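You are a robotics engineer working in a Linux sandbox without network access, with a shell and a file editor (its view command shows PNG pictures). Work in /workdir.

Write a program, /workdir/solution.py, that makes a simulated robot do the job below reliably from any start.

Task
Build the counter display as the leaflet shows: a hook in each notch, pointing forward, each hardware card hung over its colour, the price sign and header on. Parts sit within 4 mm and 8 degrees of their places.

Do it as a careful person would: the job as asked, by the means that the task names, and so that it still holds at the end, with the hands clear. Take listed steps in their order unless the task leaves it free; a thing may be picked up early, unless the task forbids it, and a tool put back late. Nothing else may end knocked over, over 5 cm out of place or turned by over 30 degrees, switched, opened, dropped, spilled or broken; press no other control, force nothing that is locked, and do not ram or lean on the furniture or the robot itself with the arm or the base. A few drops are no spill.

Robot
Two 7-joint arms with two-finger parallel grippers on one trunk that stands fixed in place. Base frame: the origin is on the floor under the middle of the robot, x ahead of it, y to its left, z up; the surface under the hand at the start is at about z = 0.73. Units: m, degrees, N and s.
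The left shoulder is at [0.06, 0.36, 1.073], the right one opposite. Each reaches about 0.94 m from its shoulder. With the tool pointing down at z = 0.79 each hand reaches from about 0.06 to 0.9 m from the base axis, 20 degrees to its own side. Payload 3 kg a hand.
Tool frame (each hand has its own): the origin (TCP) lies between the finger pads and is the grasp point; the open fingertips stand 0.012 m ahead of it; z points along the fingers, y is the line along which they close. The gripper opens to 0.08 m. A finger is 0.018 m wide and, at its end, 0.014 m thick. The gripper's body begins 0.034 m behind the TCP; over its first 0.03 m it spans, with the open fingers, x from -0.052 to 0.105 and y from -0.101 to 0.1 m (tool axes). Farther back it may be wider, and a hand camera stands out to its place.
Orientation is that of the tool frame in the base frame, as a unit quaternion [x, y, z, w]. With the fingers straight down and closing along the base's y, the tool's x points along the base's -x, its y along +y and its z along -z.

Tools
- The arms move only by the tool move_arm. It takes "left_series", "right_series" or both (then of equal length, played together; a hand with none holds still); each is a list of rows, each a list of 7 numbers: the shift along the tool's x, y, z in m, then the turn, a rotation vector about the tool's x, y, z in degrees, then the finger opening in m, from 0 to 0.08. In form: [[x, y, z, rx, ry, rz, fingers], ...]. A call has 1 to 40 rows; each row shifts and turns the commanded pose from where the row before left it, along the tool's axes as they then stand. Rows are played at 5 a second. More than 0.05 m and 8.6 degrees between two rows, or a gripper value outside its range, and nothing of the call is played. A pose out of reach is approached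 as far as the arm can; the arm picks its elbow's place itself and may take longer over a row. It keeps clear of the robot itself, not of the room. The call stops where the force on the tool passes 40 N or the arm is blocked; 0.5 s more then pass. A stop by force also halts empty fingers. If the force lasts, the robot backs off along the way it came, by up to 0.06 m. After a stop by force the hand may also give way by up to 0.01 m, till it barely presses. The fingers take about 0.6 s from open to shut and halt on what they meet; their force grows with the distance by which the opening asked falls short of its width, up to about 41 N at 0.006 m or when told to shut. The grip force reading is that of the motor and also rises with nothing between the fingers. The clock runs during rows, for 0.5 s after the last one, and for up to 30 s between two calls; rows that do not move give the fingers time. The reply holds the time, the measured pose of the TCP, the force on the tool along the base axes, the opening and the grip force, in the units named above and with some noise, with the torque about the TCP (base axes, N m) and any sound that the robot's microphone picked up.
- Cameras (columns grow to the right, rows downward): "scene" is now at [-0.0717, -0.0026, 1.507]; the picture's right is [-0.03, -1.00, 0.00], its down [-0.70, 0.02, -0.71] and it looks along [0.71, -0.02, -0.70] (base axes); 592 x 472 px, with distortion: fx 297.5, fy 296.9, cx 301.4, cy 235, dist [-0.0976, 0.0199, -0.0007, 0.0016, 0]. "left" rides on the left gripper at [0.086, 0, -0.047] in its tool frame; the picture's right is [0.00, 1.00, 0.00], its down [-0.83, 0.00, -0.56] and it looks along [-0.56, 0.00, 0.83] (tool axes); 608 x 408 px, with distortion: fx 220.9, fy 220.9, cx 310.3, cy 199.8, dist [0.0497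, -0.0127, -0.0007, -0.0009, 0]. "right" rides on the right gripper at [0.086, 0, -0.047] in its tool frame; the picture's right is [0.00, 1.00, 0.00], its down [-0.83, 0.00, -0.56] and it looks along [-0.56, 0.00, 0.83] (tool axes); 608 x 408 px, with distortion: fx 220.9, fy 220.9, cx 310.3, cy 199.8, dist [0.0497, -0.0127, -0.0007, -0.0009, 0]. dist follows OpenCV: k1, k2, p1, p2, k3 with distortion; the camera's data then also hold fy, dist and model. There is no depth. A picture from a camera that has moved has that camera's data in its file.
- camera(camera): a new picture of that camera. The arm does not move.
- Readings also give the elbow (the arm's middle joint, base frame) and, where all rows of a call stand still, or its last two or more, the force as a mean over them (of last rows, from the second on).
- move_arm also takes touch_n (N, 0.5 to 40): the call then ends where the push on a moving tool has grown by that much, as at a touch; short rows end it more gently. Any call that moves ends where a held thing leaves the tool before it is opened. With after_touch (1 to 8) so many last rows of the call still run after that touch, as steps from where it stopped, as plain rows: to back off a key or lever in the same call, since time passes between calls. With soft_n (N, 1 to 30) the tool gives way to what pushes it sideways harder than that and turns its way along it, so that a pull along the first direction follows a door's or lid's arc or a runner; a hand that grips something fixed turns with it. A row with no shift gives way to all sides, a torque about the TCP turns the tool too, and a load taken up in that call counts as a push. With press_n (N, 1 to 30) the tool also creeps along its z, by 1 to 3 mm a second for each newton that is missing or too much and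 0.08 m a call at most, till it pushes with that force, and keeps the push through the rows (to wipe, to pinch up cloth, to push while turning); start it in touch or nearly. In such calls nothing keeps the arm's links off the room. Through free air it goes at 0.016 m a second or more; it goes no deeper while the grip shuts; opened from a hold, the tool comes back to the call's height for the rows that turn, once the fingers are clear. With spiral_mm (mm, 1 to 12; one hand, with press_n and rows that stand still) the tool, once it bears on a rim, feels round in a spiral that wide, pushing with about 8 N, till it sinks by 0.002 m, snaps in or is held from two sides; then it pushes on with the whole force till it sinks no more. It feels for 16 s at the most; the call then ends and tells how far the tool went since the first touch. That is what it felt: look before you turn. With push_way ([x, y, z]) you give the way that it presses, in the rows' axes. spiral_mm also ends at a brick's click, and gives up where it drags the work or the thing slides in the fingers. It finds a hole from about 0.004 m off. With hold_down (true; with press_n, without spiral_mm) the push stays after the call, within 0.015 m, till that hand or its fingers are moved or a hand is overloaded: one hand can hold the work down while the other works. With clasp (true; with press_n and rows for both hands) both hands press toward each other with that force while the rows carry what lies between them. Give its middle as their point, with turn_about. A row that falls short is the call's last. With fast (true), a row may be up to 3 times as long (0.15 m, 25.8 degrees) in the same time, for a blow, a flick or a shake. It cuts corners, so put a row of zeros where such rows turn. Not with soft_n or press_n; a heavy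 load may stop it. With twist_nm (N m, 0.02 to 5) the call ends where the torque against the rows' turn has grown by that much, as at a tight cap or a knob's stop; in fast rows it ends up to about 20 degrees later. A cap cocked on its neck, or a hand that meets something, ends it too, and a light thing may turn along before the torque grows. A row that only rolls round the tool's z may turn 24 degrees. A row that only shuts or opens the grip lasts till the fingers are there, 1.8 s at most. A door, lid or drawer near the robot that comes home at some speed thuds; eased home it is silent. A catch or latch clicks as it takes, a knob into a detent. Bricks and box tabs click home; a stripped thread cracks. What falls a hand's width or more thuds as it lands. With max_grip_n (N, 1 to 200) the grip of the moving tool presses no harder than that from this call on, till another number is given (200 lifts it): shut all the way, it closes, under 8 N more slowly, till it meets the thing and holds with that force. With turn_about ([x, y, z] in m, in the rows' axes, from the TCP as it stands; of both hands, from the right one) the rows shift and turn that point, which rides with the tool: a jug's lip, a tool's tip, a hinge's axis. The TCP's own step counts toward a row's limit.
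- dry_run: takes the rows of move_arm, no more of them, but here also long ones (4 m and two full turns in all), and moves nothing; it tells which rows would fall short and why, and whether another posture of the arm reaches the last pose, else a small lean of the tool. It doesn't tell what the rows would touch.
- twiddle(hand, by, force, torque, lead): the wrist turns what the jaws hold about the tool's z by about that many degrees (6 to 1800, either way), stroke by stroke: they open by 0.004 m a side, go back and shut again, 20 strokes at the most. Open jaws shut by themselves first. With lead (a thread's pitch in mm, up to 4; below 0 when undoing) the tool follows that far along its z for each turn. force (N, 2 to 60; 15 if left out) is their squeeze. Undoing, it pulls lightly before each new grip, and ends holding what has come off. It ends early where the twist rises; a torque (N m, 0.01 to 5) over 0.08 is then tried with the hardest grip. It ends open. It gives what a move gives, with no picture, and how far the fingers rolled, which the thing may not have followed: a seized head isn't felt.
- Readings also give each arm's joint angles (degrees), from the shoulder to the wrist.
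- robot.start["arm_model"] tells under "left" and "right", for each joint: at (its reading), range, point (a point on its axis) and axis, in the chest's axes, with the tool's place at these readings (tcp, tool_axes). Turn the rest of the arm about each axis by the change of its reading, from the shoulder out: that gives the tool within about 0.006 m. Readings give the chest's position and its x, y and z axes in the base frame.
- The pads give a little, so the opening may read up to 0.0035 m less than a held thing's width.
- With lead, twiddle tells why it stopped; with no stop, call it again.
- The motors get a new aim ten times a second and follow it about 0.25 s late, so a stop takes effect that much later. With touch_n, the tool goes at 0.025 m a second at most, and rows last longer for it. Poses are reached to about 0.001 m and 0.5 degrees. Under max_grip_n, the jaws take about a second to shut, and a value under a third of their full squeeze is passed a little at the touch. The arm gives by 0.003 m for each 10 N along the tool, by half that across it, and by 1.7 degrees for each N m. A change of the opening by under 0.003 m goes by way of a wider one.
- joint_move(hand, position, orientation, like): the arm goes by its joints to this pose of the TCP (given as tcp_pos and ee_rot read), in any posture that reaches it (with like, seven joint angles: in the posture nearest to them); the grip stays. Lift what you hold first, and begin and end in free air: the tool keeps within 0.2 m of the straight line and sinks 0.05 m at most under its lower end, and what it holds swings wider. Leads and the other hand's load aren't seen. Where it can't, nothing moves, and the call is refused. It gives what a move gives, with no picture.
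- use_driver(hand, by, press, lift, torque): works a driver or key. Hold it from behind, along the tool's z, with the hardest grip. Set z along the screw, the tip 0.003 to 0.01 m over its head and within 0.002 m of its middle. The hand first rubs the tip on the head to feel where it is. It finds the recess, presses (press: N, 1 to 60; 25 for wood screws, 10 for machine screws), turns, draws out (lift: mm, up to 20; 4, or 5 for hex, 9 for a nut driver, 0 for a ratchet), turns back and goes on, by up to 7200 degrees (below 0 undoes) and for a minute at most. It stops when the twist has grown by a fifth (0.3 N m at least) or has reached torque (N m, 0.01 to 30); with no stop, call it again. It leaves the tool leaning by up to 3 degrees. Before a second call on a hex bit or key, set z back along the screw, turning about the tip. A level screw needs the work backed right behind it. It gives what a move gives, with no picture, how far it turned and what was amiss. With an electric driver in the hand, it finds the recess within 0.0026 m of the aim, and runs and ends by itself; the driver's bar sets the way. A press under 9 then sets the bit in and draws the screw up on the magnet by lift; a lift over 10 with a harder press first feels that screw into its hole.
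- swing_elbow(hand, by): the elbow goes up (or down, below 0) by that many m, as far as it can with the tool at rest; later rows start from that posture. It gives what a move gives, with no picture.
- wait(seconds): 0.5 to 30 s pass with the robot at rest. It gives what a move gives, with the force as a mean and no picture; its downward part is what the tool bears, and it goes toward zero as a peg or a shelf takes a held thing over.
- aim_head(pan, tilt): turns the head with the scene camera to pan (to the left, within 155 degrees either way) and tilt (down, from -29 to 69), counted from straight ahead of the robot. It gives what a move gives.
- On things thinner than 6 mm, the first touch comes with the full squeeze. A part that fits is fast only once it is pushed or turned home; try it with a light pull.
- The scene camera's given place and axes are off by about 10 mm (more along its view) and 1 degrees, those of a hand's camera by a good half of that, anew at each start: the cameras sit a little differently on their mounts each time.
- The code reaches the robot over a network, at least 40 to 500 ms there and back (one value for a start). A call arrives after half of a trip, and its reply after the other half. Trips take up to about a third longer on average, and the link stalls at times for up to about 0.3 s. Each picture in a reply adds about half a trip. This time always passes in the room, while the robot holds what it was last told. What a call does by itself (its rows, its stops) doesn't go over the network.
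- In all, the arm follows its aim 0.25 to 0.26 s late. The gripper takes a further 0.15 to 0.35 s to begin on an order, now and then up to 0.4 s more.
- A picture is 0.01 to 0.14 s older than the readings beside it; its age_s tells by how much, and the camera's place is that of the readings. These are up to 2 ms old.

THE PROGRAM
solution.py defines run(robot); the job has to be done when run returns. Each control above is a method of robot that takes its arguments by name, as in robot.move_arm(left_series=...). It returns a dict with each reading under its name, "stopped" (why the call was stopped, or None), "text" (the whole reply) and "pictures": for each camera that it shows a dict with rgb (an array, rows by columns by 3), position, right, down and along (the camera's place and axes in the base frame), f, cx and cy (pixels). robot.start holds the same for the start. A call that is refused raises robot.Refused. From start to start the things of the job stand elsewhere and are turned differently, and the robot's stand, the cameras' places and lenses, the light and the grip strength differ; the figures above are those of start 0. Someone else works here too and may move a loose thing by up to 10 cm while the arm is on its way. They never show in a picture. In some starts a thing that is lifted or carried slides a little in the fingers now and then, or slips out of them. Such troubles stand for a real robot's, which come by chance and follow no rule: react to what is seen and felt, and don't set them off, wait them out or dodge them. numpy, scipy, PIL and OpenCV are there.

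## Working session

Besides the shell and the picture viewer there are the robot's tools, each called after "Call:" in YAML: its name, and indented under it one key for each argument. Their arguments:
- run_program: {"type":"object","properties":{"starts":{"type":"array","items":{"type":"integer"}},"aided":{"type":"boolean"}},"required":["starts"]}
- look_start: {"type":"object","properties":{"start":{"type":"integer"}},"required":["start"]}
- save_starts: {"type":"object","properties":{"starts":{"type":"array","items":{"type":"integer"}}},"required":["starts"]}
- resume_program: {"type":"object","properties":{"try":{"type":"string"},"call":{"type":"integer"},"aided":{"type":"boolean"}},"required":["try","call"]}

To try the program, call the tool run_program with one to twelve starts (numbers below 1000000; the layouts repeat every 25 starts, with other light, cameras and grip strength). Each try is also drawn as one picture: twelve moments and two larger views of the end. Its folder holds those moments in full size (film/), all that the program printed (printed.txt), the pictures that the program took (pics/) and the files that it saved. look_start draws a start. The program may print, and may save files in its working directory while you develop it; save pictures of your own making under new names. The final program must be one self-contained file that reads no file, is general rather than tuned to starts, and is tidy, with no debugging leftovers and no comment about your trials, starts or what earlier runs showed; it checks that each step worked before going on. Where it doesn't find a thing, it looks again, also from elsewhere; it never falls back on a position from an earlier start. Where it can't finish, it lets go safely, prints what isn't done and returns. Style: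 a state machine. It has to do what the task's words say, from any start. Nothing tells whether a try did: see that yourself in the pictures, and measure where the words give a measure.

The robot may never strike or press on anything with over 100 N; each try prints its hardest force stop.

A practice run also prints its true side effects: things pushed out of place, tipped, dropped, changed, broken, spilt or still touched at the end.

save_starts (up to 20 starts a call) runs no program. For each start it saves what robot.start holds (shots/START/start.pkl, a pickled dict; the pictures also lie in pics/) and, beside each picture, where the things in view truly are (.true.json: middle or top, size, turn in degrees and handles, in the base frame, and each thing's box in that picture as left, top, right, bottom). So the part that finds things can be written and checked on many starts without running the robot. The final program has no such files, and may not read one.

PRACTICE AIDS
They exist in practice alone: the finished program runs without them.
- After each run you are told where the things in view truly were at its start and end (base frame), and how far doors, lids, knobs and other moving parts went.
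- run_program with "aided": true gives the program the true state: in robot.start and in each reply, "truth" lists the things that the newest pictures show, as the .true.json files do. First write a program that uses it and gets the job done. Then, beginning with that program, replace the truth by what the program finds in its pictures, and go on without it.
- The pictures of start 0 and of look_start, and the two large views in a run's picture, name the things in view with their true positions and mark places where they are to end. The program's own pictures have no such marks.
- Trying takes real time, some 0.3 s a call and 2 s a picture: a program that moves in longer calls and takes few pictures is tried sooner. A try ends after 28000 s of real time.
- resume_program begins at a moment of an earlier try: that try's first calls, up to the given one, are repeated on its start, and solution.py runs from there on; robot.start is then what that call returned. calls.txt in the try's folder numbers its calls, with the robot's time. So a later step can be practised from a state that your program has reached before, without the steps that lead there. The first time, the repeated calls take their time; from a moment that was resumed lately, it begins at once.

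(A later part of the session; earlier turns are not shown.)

```bash
cd /workdir && cat src/i_eyes.py src/j_build.py
```

```text
# ---------------------------------------------------------------- looking

# Where the left camera stands, what it looks at (mm, in the board's frame) and where its picture's down points.
HIGH_VIEWS = [((-250, 400, 310), (-90, 380, 0), X), ((-30, 330, 300), (20, 100, 0), -Y), ((110, 400, 330), (110, 380, 0), -X),
              ((90, 130, 330), (70, 100, 0), -X), ((-150, 80, 330), (-120, 80, 0), -X), ((-170, 200, 300), (50, 150, 0), X),
              ((-50, 20, 300), (0, 220, 0), Y)]
CLOSE_VIEWS = [((30, 130, 170), (55, 20, 16), -Y), ((30, 20, 190), (55, 20, 16), -X), ((-20, -40, 160), (55, 40, 16), X + Y)]
SIGHT_WAYS = np.array([(turn(Z, round_about) @ turn(Y, -up))[:3, 0] for up in (20, 35, 50, 65, 80) for round_about in range(0, 360, 20)])


class Eyes:
    """Takes pictures and keeps the world in step with them; `views` holds those since a part was last moved."""

    def __init__(self, rig):
        self.rig, self.world, self.views = rig, rig.world, []
        pictures = rig.readings["pictures"]
        self.lenses = {camera: Lens(picture) for camera, picture in pictures.items()}
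        self.mounts = {arm: inv(arm.pose) @ given_pose(pictures[arm.side]) for arm in rig.arms}
        self.random = np.random.default_rng(0)

    def picture(self, camera, blockers):
        view = View(self.rig.robot.camera(camera=camera)["pictures"][camera], self.lenses[camera], blockers)
        view.weigh_colours(self.world.drawn())
        return view

    def shoot(self, arm):
        view = self.picture(arm.side, finger_boxes(arm.width).carried(arm.pose) + arm.other.body())
        self.views = self.views[-21:] + [view]
        return view

    def shoot_from(self, arm, cameras):
        """Take a picture from the first of the camera poses that the arm can get to."""
        tools = cameras @ inv(self.mounts[arm])
        obstacles = self.world.obstacles() + arm.other.body()
        tools = tools[np.isfinite(arm.chain.ease(tools))]
        tools = tools[arm.hand().gaps(tools, obstacles, 0.03) > 0.018][:24]
        if not len(tools):
            return None
        postures, costs = arm.reach(tools[:, None], obstacles)
        for posture in postures[costs < 2.5][:4, 0]:
            way = arm.route(posture)
            if way is not None:
                arm.follow(way)
                return self.shoot(arm)
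        return None

    def tour(self, stops, scatter=0.0):
        """Take a picture with each hand from each of the stops, or from as near to it as there is room."""
        for arm in self.rig.arms:
            mirror = np.array([1, arm.outward[1], 1])
            for eye, target, down in stops:
                eye, target = apply(self.world.board, np.array([eye, target]) * mirror / 1000)
                eye += scatter * self.random.uniform(-1, 1, 3) * (1, 1, 0)
                home = unit((arm.chain.shoulder - eye) * (1, 1, 0))
                shifts = sorted((rise * Z + pull * home for rise in np.arange(0, 0.1, 0.015) for pull in np.arange(0, 0.2, 0.02)),
                                key=np.linalg.norm)
                self.shoot_from(arm, np.array([frame(eye + v, target - eye - v, np.cross(down * mirror, target - eye - v))
                                               for v in shifts]))
            arm.park()

    def look_at(self, points, distance, arms=None):
        """Take a picture of the points from a side where they are in sight and have not been seen from yet."""
        middle = points.mean(0)
        earlier = [unit(view.eye - middle) for view in self.views
                   if np.linalg.norm(view.eye - middle) < 1.6 * distance and view.project(middle)[1]]
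        novelty = np.array([min([angle(way, other) for other in earlier] + [50]) / 50 for way in SIGHT_WAYS])
        screens = sum((arm.body() for arm in self.rig.arms if arm.load), self.world.drawn()).grown(-0.002)
        screens = screens.only(screens.distances(points).min(0) > 0.0025)
        in_sight = np.array([1 - screens.hide(points, middle + distance * way).mean() for way in SIGHT_WAYS])
        cameras = np.array([[frame(middle + distance * further * way, -way, np.cross(way, Z)) @ turn(Z, roll)
                             for further in (1, 1.35) for roll in range(0, 360, 45)] for way in SIGHT_WAYS])
        merits = (3 * in_sight + 1.5 * novelty + 0.5 * SIGHT_WAYS[:, 2])[:, None] - np.repeat((0, 0.5), 8)
        options = []
        for arm in arms or self.rig.arms:
            tools = cameras.reshape(-1, 4, 4) @ inv(self.mounts[arm])
            scores = (merits.ravel() + arm.chain.ease(tools) - np.linalg.norm(tools[:, :3, 3] - arm.pose[:3, 3], axis=1)
                      + 0.15 * np.einsum("nij,ij->n", tools[:, :3, :3], arm.pose[:3, :3]))
            options.append((scores.max(), arm, cameras.reshape(-1, 4, 4)[np.argsort(-scores)[:500]]))
        for _, arm, best in sorted(options, key=lambda option: -option[0]):
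            if not arm.other.load:
                arm.other.park()
            view = self.shoot_from(arm, best)
            if view:
                return view
        return None

    def find_board(self):
        """Find the plinth roughly: with the head's camera, turned this way and that, or else with a hand's."""
        level = TABLE_HEIGHT - BOARD.low[2] + (PLINTH_TOP + 1) / 1000
        for pan, tilt in ((0, 45), (0, 35), (20, 45), (-20, 45), (0, 58)):
            self.rig.ask("aim_head", pan=pan, tilt=tilt)
            found = find_patches(self.picture("scene", Boxes()), level)
            if found:
                return found[0]
        for arm, ahead in itertools.product(self.rig.arms, (0.75, 0.6, 0.9)):
            eye, target = np.array([0.45, 0, 1.15]) + 0.1 * arm.outward, np.array([ahead, 0, level])
            arm.other.park()
            view = self.shoot_from(arm, frame(eye, target - eye, -Y)[None])
            found = view and find_patches(view, level)
            if found:
                return found[0]
        raise Trouble("the plinth is nowhere to be seen")

    def calibrate(self, roughly):
        """Find where the board lies and how the hands' cameras sit, from the plinth in all the views."""
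        if roughly:
            level = apply(self.world.board, Z * (PLINTH_TOP + 1) / 1000)[2]
            sightings = [(view, *patch) for view in self.views for found in [find_patches(view, level)] if found for patch in found[1]]
            if min(sum(view.lens is self.lenses[arm.side] for view, _, _ in sightings) for arm in self.rig.arms) < 8:
                self.world.board = None
                raise Trouble("the hands' cameras see too little of the plinth")
            self.world.board = align_patches(self.world.board, sightings)
        plinth = Guess(PLINTH, self.world.board, spread_of(5, (0.01, 0.01, 1)))
        others = sum((part.shape.shown.carried(part.pose) for part in self.world.known()), Boxes())
        adjust([plinth], self.views, others, lenses=[self.lenses[arm.side] for arm in self.rig.arms])
        self.world.board = plinth.pose
        for view in self.views:
            view.weigh_colours(self.world.drawn())

    def survey(self, scatter):
        """Look over the whole table; the first time, also find the board and the leaflet."""
        first = self.world.leaflet.pose is None
        if self.world.board is None:
            self.world.board = self.find_board()
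        self.views = []
        self.tour(HIGH_VIEWS, scatter)
        if first:
            self.calibrate(roughly=True)
            self.world.leaflet.pose = Finder(self.world, self.world.leaflet, self.views).leaflet().pose
        doubtful = self.update()
        if first:
            self.tour(CLOSE_VIEWS)
            self.calibrate(roughly=False)
            for part in self.world.known(self.world.leaflet):
                self.follow(part, self.views, part.pose)
        self.inspect(doubtful)

    def follow(self, part, views, *poses):
        """Refine a part's pose if the views bear it out; tells how far they do."""
        finder = Finder(self.world, part, views)
        guess = finder.follow(*poses)
        trust = finder.trust(guess) if guess else -1.0
        if trust > 0:
            part.pose = guess.pose
        return trust

    def confirm(self, part, views):
        """Whether the views show the part about where it was, or else too little of it to tell."""
        return self.follow(part, views, part.pose) > -0.5 or not Finder(self.world, part, views).shows(part.pose)

    def search(self, part):
        """Seek a part all over the views; tells how far the find is to be trusted."""
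        finder = Finder(self.world, part, self.views)
        seats = [self.world.seat(place) for place in self.world.places
                 if place.takes(part) and all(support.part for support in place.supports) and not place.part]
        guess = finder.search([part.last_seen] * (part.last_seen is not None) + seats + finder.seeds(10))
        part.pose = guess and guess.pose
        return finder.trust(guess) if guess else -1.0

    def update(self):
        """Check the parts that the views show and seek those that are lost; gives the finds that are in doubt."""
        for part in self.world.known(self.world.leaflet):
            if Finder(self.world, part, self.views).shows(part.pose) and self.follow(part, self.views, part.pose) <= 0:
                self.world.lose(part)
        doubtful = [part for part in self.world.parts if part.pose is None and 0 < self.search(part) < 1]
        self.world.take_stock()
        return doubtful

    def inspect(self, parts):
        """Have a closer look at each of the parts, from two sides, and fit it afresh."""
        for part in parts:
            points = apply(part.pose, part.shape.skin[:30])
            for _ in range(2):
                self.look_at(points, 0.12 + 0.4 * np.ptp(part.shape.corners))
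            self.world.lose(part)
            self.search(part)
        self.world.take_stock()

    def look_around(self, point):
        """Look at the surroundings of a point, and at the board below it, from three sides."""
        self.views = []
        below = np.r_[point[:2], self.world.board[2, 3] + 0.01]
        ring = np.array([below + 0.07 * turn(Z, degrees)[:3, 0] for degrees in range(0, 360, 30)] + 4 * [point])
        for _ in range(3):
            self.look_at(ring, 0.25)
        self.inspect(self.update())

    def check_hold(self, arm):
        """Measure how the held part sits in the fingers; tells how far it is from where it was thought to be."""
        part, before, views = arm.load, arm.load.pose, [self.shoot(arm)]
        finder = Finder(self.world, part, views)
        guess = finder.in_hand(arm.pose, arm.grip.widths[0])
        if finder.trust(guess, held=True) > 0:
            part.pose = guess.pose
            arm.hold(part, arm.grip, inv(part.pose) @ arm.pose)
        views[0].blockers += part.solid
        return part.miss(before)

    def check_seat(self, arm, place):
        """Measure what carries a place in the arm's latest views; gives the pose in which a part fits it."""
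        views = [view for view in self.views if view.lens is self.lenses[arm.side]][-3:]
        parts = [support.part for support in place.supports]
        if not parts:
            plinth = Guess(PLINTH, self.world.board, spread_of((1.2, 1.2, 0.6), 0.15), self.world.seat(place))
            others = sum((part.shape.shown.carried(part.pose) for part in self.world.known(arm.load)), Boxes())
            adjust([plinth], views, others, steady=views[-1:])
            return plinth.pose @ place.home
        guesses = [Guess(part.shape, part.pose, spread_of(1, 1 if part.kind is HOOK else 0.3)) for part in parts]
        adjust(guesses, views, self.world.drawn(arm.load, *parts), steady=views[-1:])
        for part, guess in zip(parts, guesses):
            part.pose = guess.pose
        return self.world.seat(place)


# ---------------------------------------------------------------- the job

State = enum.Enum("State", "SURVEY SEARCH CHOOSE APPROACH GRIP LIFT ROUTE CARRY FIT SET_DOWN RELEASE VERIFY "
                           "RECOVER INSPECT FINISH DONE")

MOST_SETBACKS, MOST_TROUBLES, MOST_SEARCHES = 18, 40, 4
NUDGES = np.array([(0, 0), (0, 0), (1, 0), (-1, 0), (0, 1), (0, -1), (2, 0), (-2, 0), (1, 1), (-1, -1), (1, -1), (-1, 1)]) * 1.2


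class Builder:
    """The state machine. Each state is a method that does one step, checks it and names the next state."""

    def __init__(self, robot):
        self.world = World()
        self.rig = Rig(robot, self.world)
        self.eyes, self.strategy = Eyes(self.rig), Strategy(self.rig)
        self.place = self.plan = self.leg = self.seat = self.way_out = None
        self.surveys = self.searches = self.troubles = self.mishaps = 0
        self.inspected = False

    def run(self, state=State.SURVEY):
        while state is not State.DONE:
            try:
                state = getattr(self, state.name.lower())()
            except Trouble as trouble:
                print(f"{state.name.lower()}: {trouble}")
                self.troubles += 1
                state = State.DONE if state is State.FINISH else State.RECOVER if self.troubles < MOST_TROUBLES else State.FINISH
        undone = [place.name for place in self.world.places if not place.part]
        print("Not done: " + ", ".join(undone) if undone else "The display is built.")

    @property
    def arm(self):
        return self.leg.arm

    @property
    def part(self):
        return self.leg.part

    def survey(self):
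        for arm in self.rig.arms:
            arm.park()
        self.surveys += 1
        self.eyes.survey(scatter=0.05 * (self.surveys > 1))
        return State.CHOOSE

    def search(self):
        """Seek the lost parts: first round where they were last seen, then all over the table."""
        self.searches += 1
        lost = [part for part in self.world.parts if part.pose is None and part.last_seen is not None]
        if self.searches > 1 or not lost:
            return State.SURVEY
        self.eyes.look_around(apply(lost[0].last_seen, lost[0].shape.middle))
        return State.CHOOSE

    def choose(self):
        lost = [part for part in self.world.parts if part.pose is None and not part.missing]
        if lost and self.searches < MOST_SEARCHES:
            return State.SEARCH
        for part in lost:
            part.missing = True
        self.searches = self.mishaps = 0
        self.place = next((place for place in self.world.places if not place.part and place.setbacks < MOST_SETBACKS
                           and all(support.part for support in place.supports)), None)
        if self.place is None:
            return State.FINISH if self.inspected else State.INSPECT
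        errand = self.strategy.errand(self.place)
        self.place.setbacks += 1 if errand else MOST_SETBACKS // 2
        if not errand:
            return State.SURVEY
        self.plan, self.leg = errand
        self.inspected = False
        return State.APPROACH

    def approach(self):
        """Bring the open hand up to the part, and see that the part is where it was thought to be."""
        arm, part, grip, expected = self.arm, self.part, self.leg.grip, self.part.pose
        arm.other.park()
        postures, costs = arm.reach(site_of(self.world, part).paths(grip.takes), self.world.obstacles(part))
        if not np.isfinite(costs[0]):
            raise self.missed("is out of reach")
        arm.fingers(grip.spans[0] + 2 * FINGER_SPARE)
        arm.travel(postures[0, 0])
        views = []
        for back in (STANDOFF, 0.028):
            if views and arm.feel(part.pose @ grip.takes[0] @ shift(z=-back)):
                raise self.missed("is not free to be taken")
            views.append(self.eyes.shoot(arm))
            if not self.eyes.confirm(part, views):
                self.world.lose(part)
                raise Trouble(f"the {part.name} is not where it was")
            if not within(part.miss(expected), 0.003, 5):
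                arm.withdraw(STANDOFF - back)
                return State.CHOOSE
        return State.GRIP

    def missed(self, why):
        self.part.misses.append(self.leg.grip.takes[0])
        return Trouble(f"the {self.part.name} {why}")

    def grip(self):
        arm, part, grip = self.arm, self.part, self.leg.grip
        target = part.pose @ grip.takes[0]
        if arm.feel(target @ shift(z=-0.004)) or arm.feel(target, step=0.0013, force=3):
            if (inv(target) @ arm.pose)[2, 3] < -0.003:
                raise self.missed("is not free to be taken")
            arm.glide(arm.pose @ shift(z=-0.0004))
        else:
            arm.settle(target, 0.0005)
        self.eyes.views = []
        arm.fingers(0)
        if not -0.0037 < arm.width - grip.widths[0] < 0.002 or arm.width < 0.4 * grip.widths[0]:
            width = arm.width
            arm.fingers(max(grip.spans[0], width) + 2 * FINGER_SPARE)
            self.world.lose(part)
            raise self.missed(f"is not in the fingers as it should be: they stand at {1000 * width:.1f} mm")
        self.way_out = site_of(self.world, part).way
        self.world.vacate(part)
        arm.hold(part, grip, grip.poses[0] @ shift(z=(inv(target) @ arm.pose)[2, 3]))
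        return State.LIFT

    def lift(self):
        if self.arm.feel(*[moved(self.arm.pose, offset) for offset in self.way_out], force=10):
            self.arm.release()
            self.world.lose(self.part)
            raise self.missed("is caught on something")
        self.eyes.check_hold(self.arm)
        return State.ROUTE

    def route(self):
        """See where the part can go as it now sits in the fingers."""
        planner, site = self.strategy.planner(self.part), self.leg.destination
        sites = [site] if site.place else [site, Site(moved(site.pose, 0.0025 * Z), site.way)]
        self.mishaps += 1
        leg = self.mishaps < 5 and (next(filter(None, (planner.direct(planner.sources(), [site]) for site in sites)), None)
                                    or self.plan())
        self.leg = leg or planner.anywhere(self.arm) or self.leg
        if self.leg.destination is site and not leg:
            raise Trouble(f"there is nowhere to bring the {self.part.name}")
        return State.CARRY

    def carry(self):
        self.arm.travel(self.leg.postures[-1])
        if not within(self.eyes.check_hold(self.arm), 0.0025, 4) and self.mishaps < 6:
            return State.ROUTE
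        return State.FIT if self.leg.destination.place else State.SET_DOWN

    def tool_for(self, offset):
        """The tool's pose with the held part at this offset from its seat."""
        seat = self.seat @ pose(offset)
        return min((seat @ twin for twin in self.part.kind.twins), key=lambda T: gap(T, self.part.pose)[1]) @ self.arm.grip.poses[0]

    def fit(self):
        """Line the part up with its place by sight and feel it in; if it meets a rim, try a little to the side."""
        arm, place = self.arm, self.leg.destination.place
        way = [*place.way[-2::-1], Z * (place.drop or -0.004)]
        self.seat = self.eyes.check_seat(arm, place)
        for nudge in NUDGES @ np.diag(place.play)[place.play > 0]:
            if arm.feel(self.tool_for(way[0] + nudge)):
                raise self.missed("meets something before its place")
            arm.settle(self.tool_for(way[0] + nudge))
            if not within(self.eyes.check_hold(arm), 0.004, 6):
                arm.feel(self.tool_for(place.way[-1]))
                return State.ROUTE
            self.seat = self.eyes.check_seat(arm, place)
            arm.settle(self.tool_for(way[0] + nudge))
            arm.feel(*[self.tool_for(offset + nudge) for offset in way[1:]], step=0.0015, force=4)
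            short = np.linalg.norm(arm.pose[:3, 3] - self.tool_for(Z * place.drop + nudge)[:3, 3])
            if short < 0.0045:
                return State.RELEASE
            arm.feel(*[self.tool_for(offset + nudge) for offset in way[-2::-1] if np.linalg.norm(offset) > short], force=15)
        raise self.missed("does not go into its place")

    def set_down(self):
        target = self.leg.destination.pose @ self.arm.grip.poses[0]
        if not self.arm.feel(moved(target, 0.005 * Z), force=3):
            self.arm.feel(moved(target, -0.012 * Z), step=0.0013, force=2.5)
        self.seat = self.leg.destination.pose
        return State.RELEASE

    def release(self):
        self.arm.release()
        self.eyes.views = []
        if self.arm.withdraw(STANDOFF):
            raise Trouble("the hand has met something as it drew back")
        return State.VERIFY

    def verify(self):
        """See that the part has come to rest where it should."""
        part, place = self.part, self.leg.destination.place
        self.eyes.shoot(self.arm)
        poses = [part.pose] + [min((self.seat @ twin for twin in part.kind.twins), key=lambda T: gap(T, part.pose)[1])]
        strict = (0.0018, 3) if part.kind is POST else (0.003, 6)
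        for second_look in (False, True):
            if second_look:
                self.eyes.look_at(apply(part.pose, part.shape.skin[:30]), 0.12 + 0.4 * np.ptp(part.shape.corners), [self.arm])
            seen = self.eyes.follow(part, self.eyes.views, *poses[::-1]) > 0
            if seen and (not place or within(part.miss(self.world.board @ place.home), *strict)):
                break
        if not seen:
            self.world.lose(part)
            raise Trouble(f"the {part.name} is not where it was let go")
        if place and within(part.miss(self.world.board @ place.home), *(strict if place.tries < 2 else TOLERANCE)):
            place.part = part
        elif place:
            place.tries += 1
            print(f"the {part.name} sits badly and is taken again")
        return State.CHOOSE

    def recover(self):
        """Get the hands free, with any part set down, and have a fresh look."""
        self.mishaps += 1
        for arm in self.rig.arms:
            if arm.load and self.mishaps < 9:
                if self.mishaps < 8:
                    self.plan = functools.partial(self.strategy.clear, arm.load)
                    planner = self.strategy.planner(arm.load)
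                    arm.feel(moved(arm.pose, 0.02 * Z))
                    leg = self.plan() or planner.anywhere(arm)
                    if leg:
                        self.leg = leg
                        return State.CARRY
            if arm.load:
                self.let_go(arm)
            if not arm.parked_now():
                arm.withdraw(0.04)
        if self.world.leaflet.pose is None:
            return State.SURVEY
        if all(part.pose is not None or part.missing for part in self.world.parts) and self.leg:
            self.eyes.look_around(self.part.middle if self.part.pose is not None else self.arm.pose[:3, 3])
        return State.CHOOSE

    def let_go(self, arm):
        """Lower the held part till it touches, and open the fingers."""
        part = arm.load
        arm.feel(moved(arm.pose, Z * (TABLE_HEIGHT - apply(part.pose, part.shape.corners)[:, 2].min())), force=3)
        arm.release()
        self.world.lose(part)

    def inspect(self):
        """Look the finished display over."""
        self.eyes.views = []
        for arm, side in zip(self.rig.arms, (1, -1)):
            points = apply(self.world.board, [(0.055, side * y, z) for y in (0.03, 0.1, 0.15) for z in (0.05, 0.13, 0.19)])
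            for _ in range(2):
                self.eyes.look_at(points, 0.22, [arm])
        self.eyes.inspect(self.eyes.update())
        self.inspected = True
        return State.CHOOSE

    def finish(self):
        for arm in self.rig.arms:
            if arm.load:
                self.let_go(arm)
                arm.withdraw(STANDOFF)
        for arm in self.rig.arms:
            arm.park()
        return State.DONE


def run(robot):
    Builder(robot).run()
```

```bash
cd /workdir && cat dev/tracer.py dev/ev.py dev/cv.py; cat dev/opts.json; ls dev runs
```

```text
"""Dev wrapper: logs states, fits and truth; dumps cases and checkpoints."""
import os
for k in ('OMP_NUM_THREADS','OPENBLAS_NUM_THREADS'): os.environ[k]='1'
import sys,time,pickle,re,gzip,traceback,resource,shutil
import whole as W
from whole import *
cv2.setNumThreads(1)
np.set_printoptions(precision=1,suppress=True,linewidth=200)
U=np.array([1000]*3+[57.3]*3)
class Bot:
    def __init__(s,robot): s.r=robot; s.start=robot.start; s.Refused=robot.Refused; s.calls=0; s.pics=0; s.truth=None; s.t=0; s.out=open('moves.txt','w'); os.makedirs('img',exist_ok=True)
    def __getattr__(s,name):
        if name.startswith('__'): raise AttributeError(name)
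        def call(**k):
            s.calls+=1
            try: r=getattr(s.r,name)(**k)
            except s.Refused as e:
                print('   REFUSED',s.calls,name,str(e)[:120],file=s.out,flush=True); raise
            if name=='camera':
                s.pics+=1; s.truth=r.get('truth'); s.last=s.calls
                for c,p in r['pictures'].items():
                    p['tag']=(s.calls,c); cv2.imwrite('img/%04d_%s.png'%p['tag'],np.ascontiguousarray(p['rgb'][...,2::-1]),[cv2.IMWRITE_PNG_COMPRESSION,1])
            else:
                s.t=r['t']; h=k.get('hand') or ('left' if 'left_series' in k else 'right')
                snd=[l for l in r['text'].split('\n') if 'heard' in l.lower()]
                rows=k.get(h+'_series')
                print(s.calls,'t%.0f'%s.t,name,h,len(rows) if rows else '',np.array(r[h+'_tcp_pos'])*1000,'F',r[h+'_ft_force'],r[h+'_ft_torque'],'w %.1f'%(1000*r[h+'_grip_width']),(r['stopped'] or '')[:70],snd or '',file=s.out,flush=True)
                if snd or r['stopped'] and 'touch' not in r['stopped']: print('   ! call',s.calls,name,(r['stopped'] or '')[:100],snd,flush=True)
            return r
        return call
BOT=None
import json
OPT=json.load(open('/workdir/dev/opts.json'))
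_view=View.__init__
def view_init(s,picture,*a,**k): _view(s,picture,*a,**k); s.tag=picture.get('tag')
View.__init__=view_init
def view_state(s): return dict(png=cv2.imencode('.png',s.rgb,[cv2.IMWRITE_PNG_COMPRESSION,1])[1] if KEEP else None,given=s.given,lens=s.lens,blockers=s.blockers,tag=s.tag,dir=getattr(s,'dir',os.getcwd()),balance=getattr(s,'balance',None))
KEEP=False
class Saver(pickle.Pickler):
    def persistent_id(s,o):
        if isinstance(o,Bot): return ('bot',)
        if isinstance(o,Kind) and o.name!='leaflet': return ('kind',o.name)
        if isinstance(o,Shape):
            for n,sh in SHAPES.items():
                if sh is o: return ('shape',n)
            return ('card',int(o.opaque.paints[0]))
        if isinstance(o,View): return ('view',view_state(o))
        if isinstance(o,np.ndarray) and o.dtype==np.float32 and o.ndim==3 and o.size>1e5: return ('grid',)
        if isinstance(o,dict) and 'pictures' in o: return ('dict',{k:v for k,v in o.items() if k!='pictures'})
KINDS={k.name:k for k in (POST,PRICE,CROSSBAR,HEADER,HOOK,CARD)}
SHAPES={**{n:k.shape for n,k in KINDS.items()},'plinth':PLINTH,'leaflet':LEAFLET}
import functools
cards=functools.cache(lambda c:card_shape(Paint(c)))
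def picture_of(st):
    return cv2.imread('%s/img/%04d_%s.png'%(st['dir'],*st['tag']))[...,::-1]
class Loader(pickle.Unpickler):
    bot=None
    def persistent_load(s,p):
        if p[0]=='bot': return s.bot
        if p[0]=='kind': return KINDS[p[1]]
        if p[0]=='shape': return SHAPES[p[1]]
        if p[0]=='card': return cards(p[1])
        if p[0]=='grid': return None
        if p[0]=='dict': return p[1]
        st=p[1]; v=View.__new__(View); v.rgb=np.ascontiguousarray(picture_of(st)); v.given,v.lens,v.blockers,v.tag,v.dir=st['given'],st['lens'],st['blockers'],st['tag'],st['dir']
        v.tone=cv2.GaussianBlur((np.float32(v.rgb)/255)**1.6,(0,0),0.5); v.costs=None; v.blockers.paints[v.blockers.paints==0]=Paint.ROBOT; s.views.append(v); return v
def load(path,bot=None):
    L=Loader(gzip.open(path,'rb')); L.bot=bot; L.views=[]; d=L.load(); b=d['b']
    for l in b.eyes.lenses.values():
        px=np.stack(np.meshgrid(np.arange(0,l.width,2),np.arange(0,l.height,2)),-1)+0.5
        l.grid=np.ascontiguousarray(l.rays(px).T.reshape(3,*px.shape[:2]),np.float32)
    for v in L.views: v.weigh_colours(b.world.drawn())
    return d
def save(name,**d):
    with gzip.open(name,'wb',1) as f: Saver(f).dump(dict(b=B,truth=BOT.truth,**d))
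def truth_of(part,truth):
    c=[t for t in truth or [] if all(w in t['name'] for w in part.name.split())]
    if not c or part.pose is None: return ''
    t=min(c,key=lambda t:np.linalg.norm(np.array(t['centre'])-part.middle))
    return 'err %s (yaw %s tilt %s)'%((part.middle-t['centre'])*1000,t['yaw'],t['tilt'])
def where(w,part): return 'lost' if part.pose is None else str((apply(inv(w.board),part.middle)*1000).round().astype(int))
def lean(T):
    z=T[:3,2]; return 'tilt %.0f az %.0f cam %+.1f'%(np.degrees(np.arccos(-z[2])),np.degrees(np.arctan2(z[1],z[0])),T[2,0])
def wrap(cls,name,after,before=None):
    f=getattr(cls,name)
    def g(s,*a,**k):
        pre=before and before(s,*a,**k); r=f(s,*a,**k); after(s,r,pre,*a,**k); return r
    g.__name__=name; setattr(cls,name,g)
def stats(F,g,held=False): return 'none' if not g else 'trust %.1f g/a %.1f a %.0f e %.2f/%.0f d %.1f'%(F.trust(g),g.gain/max(g.area,1),g.area,g.edge_support/max(g.edge_length,1),g.edge_length,1000*g.doubt(F.shape.corners))
def install():
    def pre_follow(F,*poses):
        if len(F.sights)<=3: save('case%04d_follow_%s.pk'%(BOT.calls,F.part.name.replace(' ','_')),part=F.part,views=[s.view for s in F.sights],poses=poses)
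    def post_follow(F,g,pre,*poses):
        if not g: print('    follow',F.part.name,'not in sight'); return
        T=F.part.pose; F.part.pose=g.pose; m=F.part.miss(poses[0])
        if len(F.sights)<=3 or F.trust(g)<1 or m[0]>0.0015: print('    follow #%d'%BOT.calls,F.part.name,stats(F,g),'moved %.1f %.1f'%(m[0]*1000,m[1]),truth_of(F.part,BOT.truth),flush=True)
        F.part.pose=T
    wrap(Finder,'follow',post_follow,pre_follow)
    def pre_hand(F,tool,width): save('case%04d_hand_%s.pk'%(BOT.calls,F.part.name.replace(' ','_')),part=F.part,views=[s.view for s in F.sights],tool=tool,width=width)
    def post_hand(F,g,pre,tool,width):
        T=F.part.pose; F.part.pose=g.pose
        print('    hand #%d'%BOT.calls,stats(F,g,True),'slid',untwist(inv(tool)@g.pose@inv(T)@tool)*U,truth_of(F.part,BOT.truth),flush=True); F.part.pose=T
    wrap(Finder,'in_hand',post_hand,pre_hand)
    def post_search(F,g,pre,seeds):
        T=F.part.pose; F.part.pose=g and g.pose
        if not g or F.trust(g)<1.2 or B.surveys>1 or B.leg: print('    search',F.part.name,len(F.sights),'views',stats(F,g),where(F.world,F.part),truth_of(F.part,BOT.truth),flush=True)
        F.part.pose=T
    wrap(Finder,'search',post_search)
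    wrap(Eyes,'check_seat',lambda E,T,pre,arm,place:print('    seat',untwist(inv(E.world.board@place.home)@T)*U,flush=True))
    def state(name):
        f=getattr(Builder,name)
        def g(b):
            save('state%04d_%s.pk'%(BOT.calls,name),state=name)
            if b.troubles>=OPT['troubles'] or os.path.exists('/workdir/dev/STOP') or time.time()-T0>OPT['seconds']: print('ABORT'); return State.DONE
            if name not in('choose','lift','release','route','grip'): print('  %s #%d t=%.0f'%(name,BOT.calls,BOT.t),flush=True)
            r=f(b); w=b.world
            if name=='survey': print('  board',w.board[:3,3]*1000,'; '.join(p.name+where(w,p) for p in w.parts),flush=True)
            if name in('choose','route') and r in(State.APPROACH,State.CARRY):
                l=b.leg; d=l.destination; key=(d.place,tuple(d.pose[:2,3].round(3)))
                if name=='choose' or key!=b._key:
                    print('%s %s %s%s w%.0f%s %s (%s) -> %s (%s) real %.0f cpu %.0f'%('LEG' if name=='choose' else '  RE-ROUTE',b.place.name+':',l.part.name,where(w,l.part),l.grip.widths[0]*1000,'' if l.grip.firm[0] else '~' if np.allclose(l.grip.takes,l.grip.poses) else '~~',l.arm.side,lean(l.part.pose@l.grip.takes[0]),d.place.name if d.place else (apply(inv(w.board)@d.pose,l.part.shape.middle)*1000).round(),lean(d.pose@l.grip.poses[0]),time.time()-T0,time.process_time()),flush=True)
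                b._key=key
            if name=='verify' and b.leg.destination.place and b.part.pose is not None:
                H=w.board@b.leg.destination.place.home; print('    placed',untwist(inv(H@pose(b.part.shape.middle))@b.part.like(H)@pose(b.part.shape.middle))*U,flush=True)
            return r
        g.__name__=name; setattr(Builder,name,g)
    for s in State:
        if s is not State.DONE: state(s.name.lower())
    _feel=Arm.feel
    def feel(a,*targets,**k):
        r=_feel(a,*targets,**k)
        if r: print('    touch #%d short'%BOT.calls,(a.pose[:3,3]-targets[-1][:3,3])*1000,'F',a.force,np.array(a.reading('ft_torque'))*100,flush=True)
        return r
    Arm.feel=feel
def run(robot):
    global BOT,B,T0
    T0=time.time(); BOT=Bot(robot); install(); shutil.copy(W.__file__,'whole_used.py'); state=State.SURVEY
    if os.path.exists('/workdir/dev/resume.txt') and robot.start['t']>0:
        d=load(open('/workdir/dev/resume.txt').read().strip(),BOT); B=d['b']; state=State[d['state'].upper()]
    else: B=Builder(BOT)
    try: B.run(state)
    finally:
        print('end t=%.0f real %.0f cpu %.0f mem %.0f calls %d pics %d troubles %d'%(BOT.t,time.time()-T0,time.process_time(),resource.getrusage(0).ru_maxrss/1024,BOT.calls,BOT.pics,B.troubles))
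"""evaluate saved cases: ev.py hand|follow run..."""
from cv import *
def terr(p,T,truth):
    c=[t for t in truth if all(w in t['name'] for w in p.name.split())]
    m=apply(T,p.shape.middle); t=min(c,key=lambda t:np.linalg.norm(np.array(t['centre'])-m)); return (m-t['centre'])*1000
if __name__=='__main__':
  for run in sys.argv[2:]:
    for f in sorted(glob.glob('/workdir/runs/%s/case*_%s_*.pk'%(run,sys.argv[1]))):
        d=load(f); p=d['part']; F=Finder(d['b'].world,p,d['views']); t=time.time()
        if 'tool' in d:
            e0=terr(p,p.pose,d['truth']); g=F.in_hand(d['tool'],d['width'])
            print(f.split('/')[-1][4:-3].ljust(24),len(d['views']),stats(F,g),'before',e0,'after',terr(p,g.pose,d['truth']),'turn %.1f'%gap(g.pose,p.pose)[1],'%.1fs'%(time.time()-t),flush=True)
"""case viewer helpers"""
import sys,glob,os
sys.path.insert(0,'/workdir/dev')
import tracer
from tracer import *
from viz import mont
def case(run,n,kind=''):
    f=sorted(glob.glob('/workdir/runs/%s/case%04d_%s*.pk'%(run,n,kind)))[0]; d=load(f); d['file']=f; return d
def draw(view,items,scale=3,crop=None,centre=None,others=Boxes(),gamma=0.7,block=False):
    im=cv2.resize(view.rgb[...,::-1],None,fx=scale,fy=scale,interpolation=cv2.INTER_CUBIC)
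    im=(255*(im/255.)**gamma).astype(np.uint8); allp=[]
    if block:
        m=cv2.resize(np.uint8(np.isfinite(view.render(view.blockers)[0])),None,fx=2*scale,fy=2*scale,interpolation=cv2.INTER_NEAREST)
        cv2.drawContours(im,cv2.findContours(m,cv2.RETR_LIST,cv2.CHAIN_APPROX_NONE)[0],-1,(0,255,255),1)
    for k,(sh,T) in enumerate(items):
        w=view.seen_edges(sh,T,others+view.blockers)
        if not len(w): continue
        uv=(view.project(view.edges(sh,T,w)[0])[0]+0.5)*scale-0.5; allp.append(uv)
        for u,v in uv: cv2.circle(im,(int(round(u*16)),int(round(v*16))),16,[(255,0,255),(0,255,0),(255,255,0)][k%3],-1,cv2.LINE_AA,4)
    if crop is not None:
        c=(view.project(np.array(centre))[0]+0.5)*scale if centre is not None else allp[0].mean(0) if allp else np.array(im.shape[1::-1])/2
        w,h=crop; im=cv2.getRectSubPix(im,(w,h),(float(round(c[0]))-0.5*(1-w%2),float(round(c[1]))-0.5*(1-h%2)))
    return np.ascontiguousarray(im[::-1,::-1])
def label(im,s): cv2.putText(im,s,(4,16),0,0.5,(0,0,0),3); cv2.putText(im,s,(4,16),0,0.5,(255,255,255),1); return im
if __name__=='__main__':
    ims=[]; run=sys.argv[1]; sc=float(sys.argv[2])
    for n in map(int,sys.argv[3:]):
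        d=case(run,n); p=d['part']; v=d['views'][-1]; F=Finder(d['b'].world,p,d['views'])
        g=F.in_hand(d['tool'],d['width']) if 'tool' in d else F.follow(*d['poses'])
        print(n,stats(F,g,'tool' in d))
        ims.append(label(draw(v,[(p.shape,p.pose),(p.shape,g.pose)],sc,(520,440),block=True),str(n)))
    mont(ims,3,'/workdir/v/a.png')
{"troubles":5,"seconds":2400}dev:
__pycache__
ba.py
c1.py
c2.py
c3.py
c4.py
cal.pkl
col.pkl
common.py
cv.py
data.py
ev.py
exp1.py
exp2.py
explib.py
f1.py
f2.py
f3.py
f4.py
f5.py
f6.py
f7.py
fake.py
he005.pkl
k1.py
k2.py
k3.py
kin0.py
lay0.pkl
lay1.pkl
lay10.pkl
lay11.pkl
lay13.pkl
lay16.pkl
lay19.pkl
lay2.pkl
lay21.pkl
lay23.pkl
lay3.pkl
lay4.pkl
lay5.pkl
lay6.pkl
lay8.pkl
m0.py
m1.py
m2.pkl
m2.py
m3.py
o1.py
o2.py
opts.json
s1.py
s2.py
sn.py
t_d2.py
t_dbg.py
t_far.py
t_far2.py
t_ik.py
t_kit.py
t_plan.py
t_why.py
tracer.py
viz.py
whole.py

runs:
002_start1
004_start3
005_start1
005_start3
006_start1
006_start12
007_start1
007_start12
008_start25
008_start26
008_start27
009_start28
009_start29
009_start30
009_start31
009_start33
009_start35
009_start36
009_start38
009_start41
009_start44
009_start46
009_start48
010_start10
010_start19
011_start10
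011_start19
```

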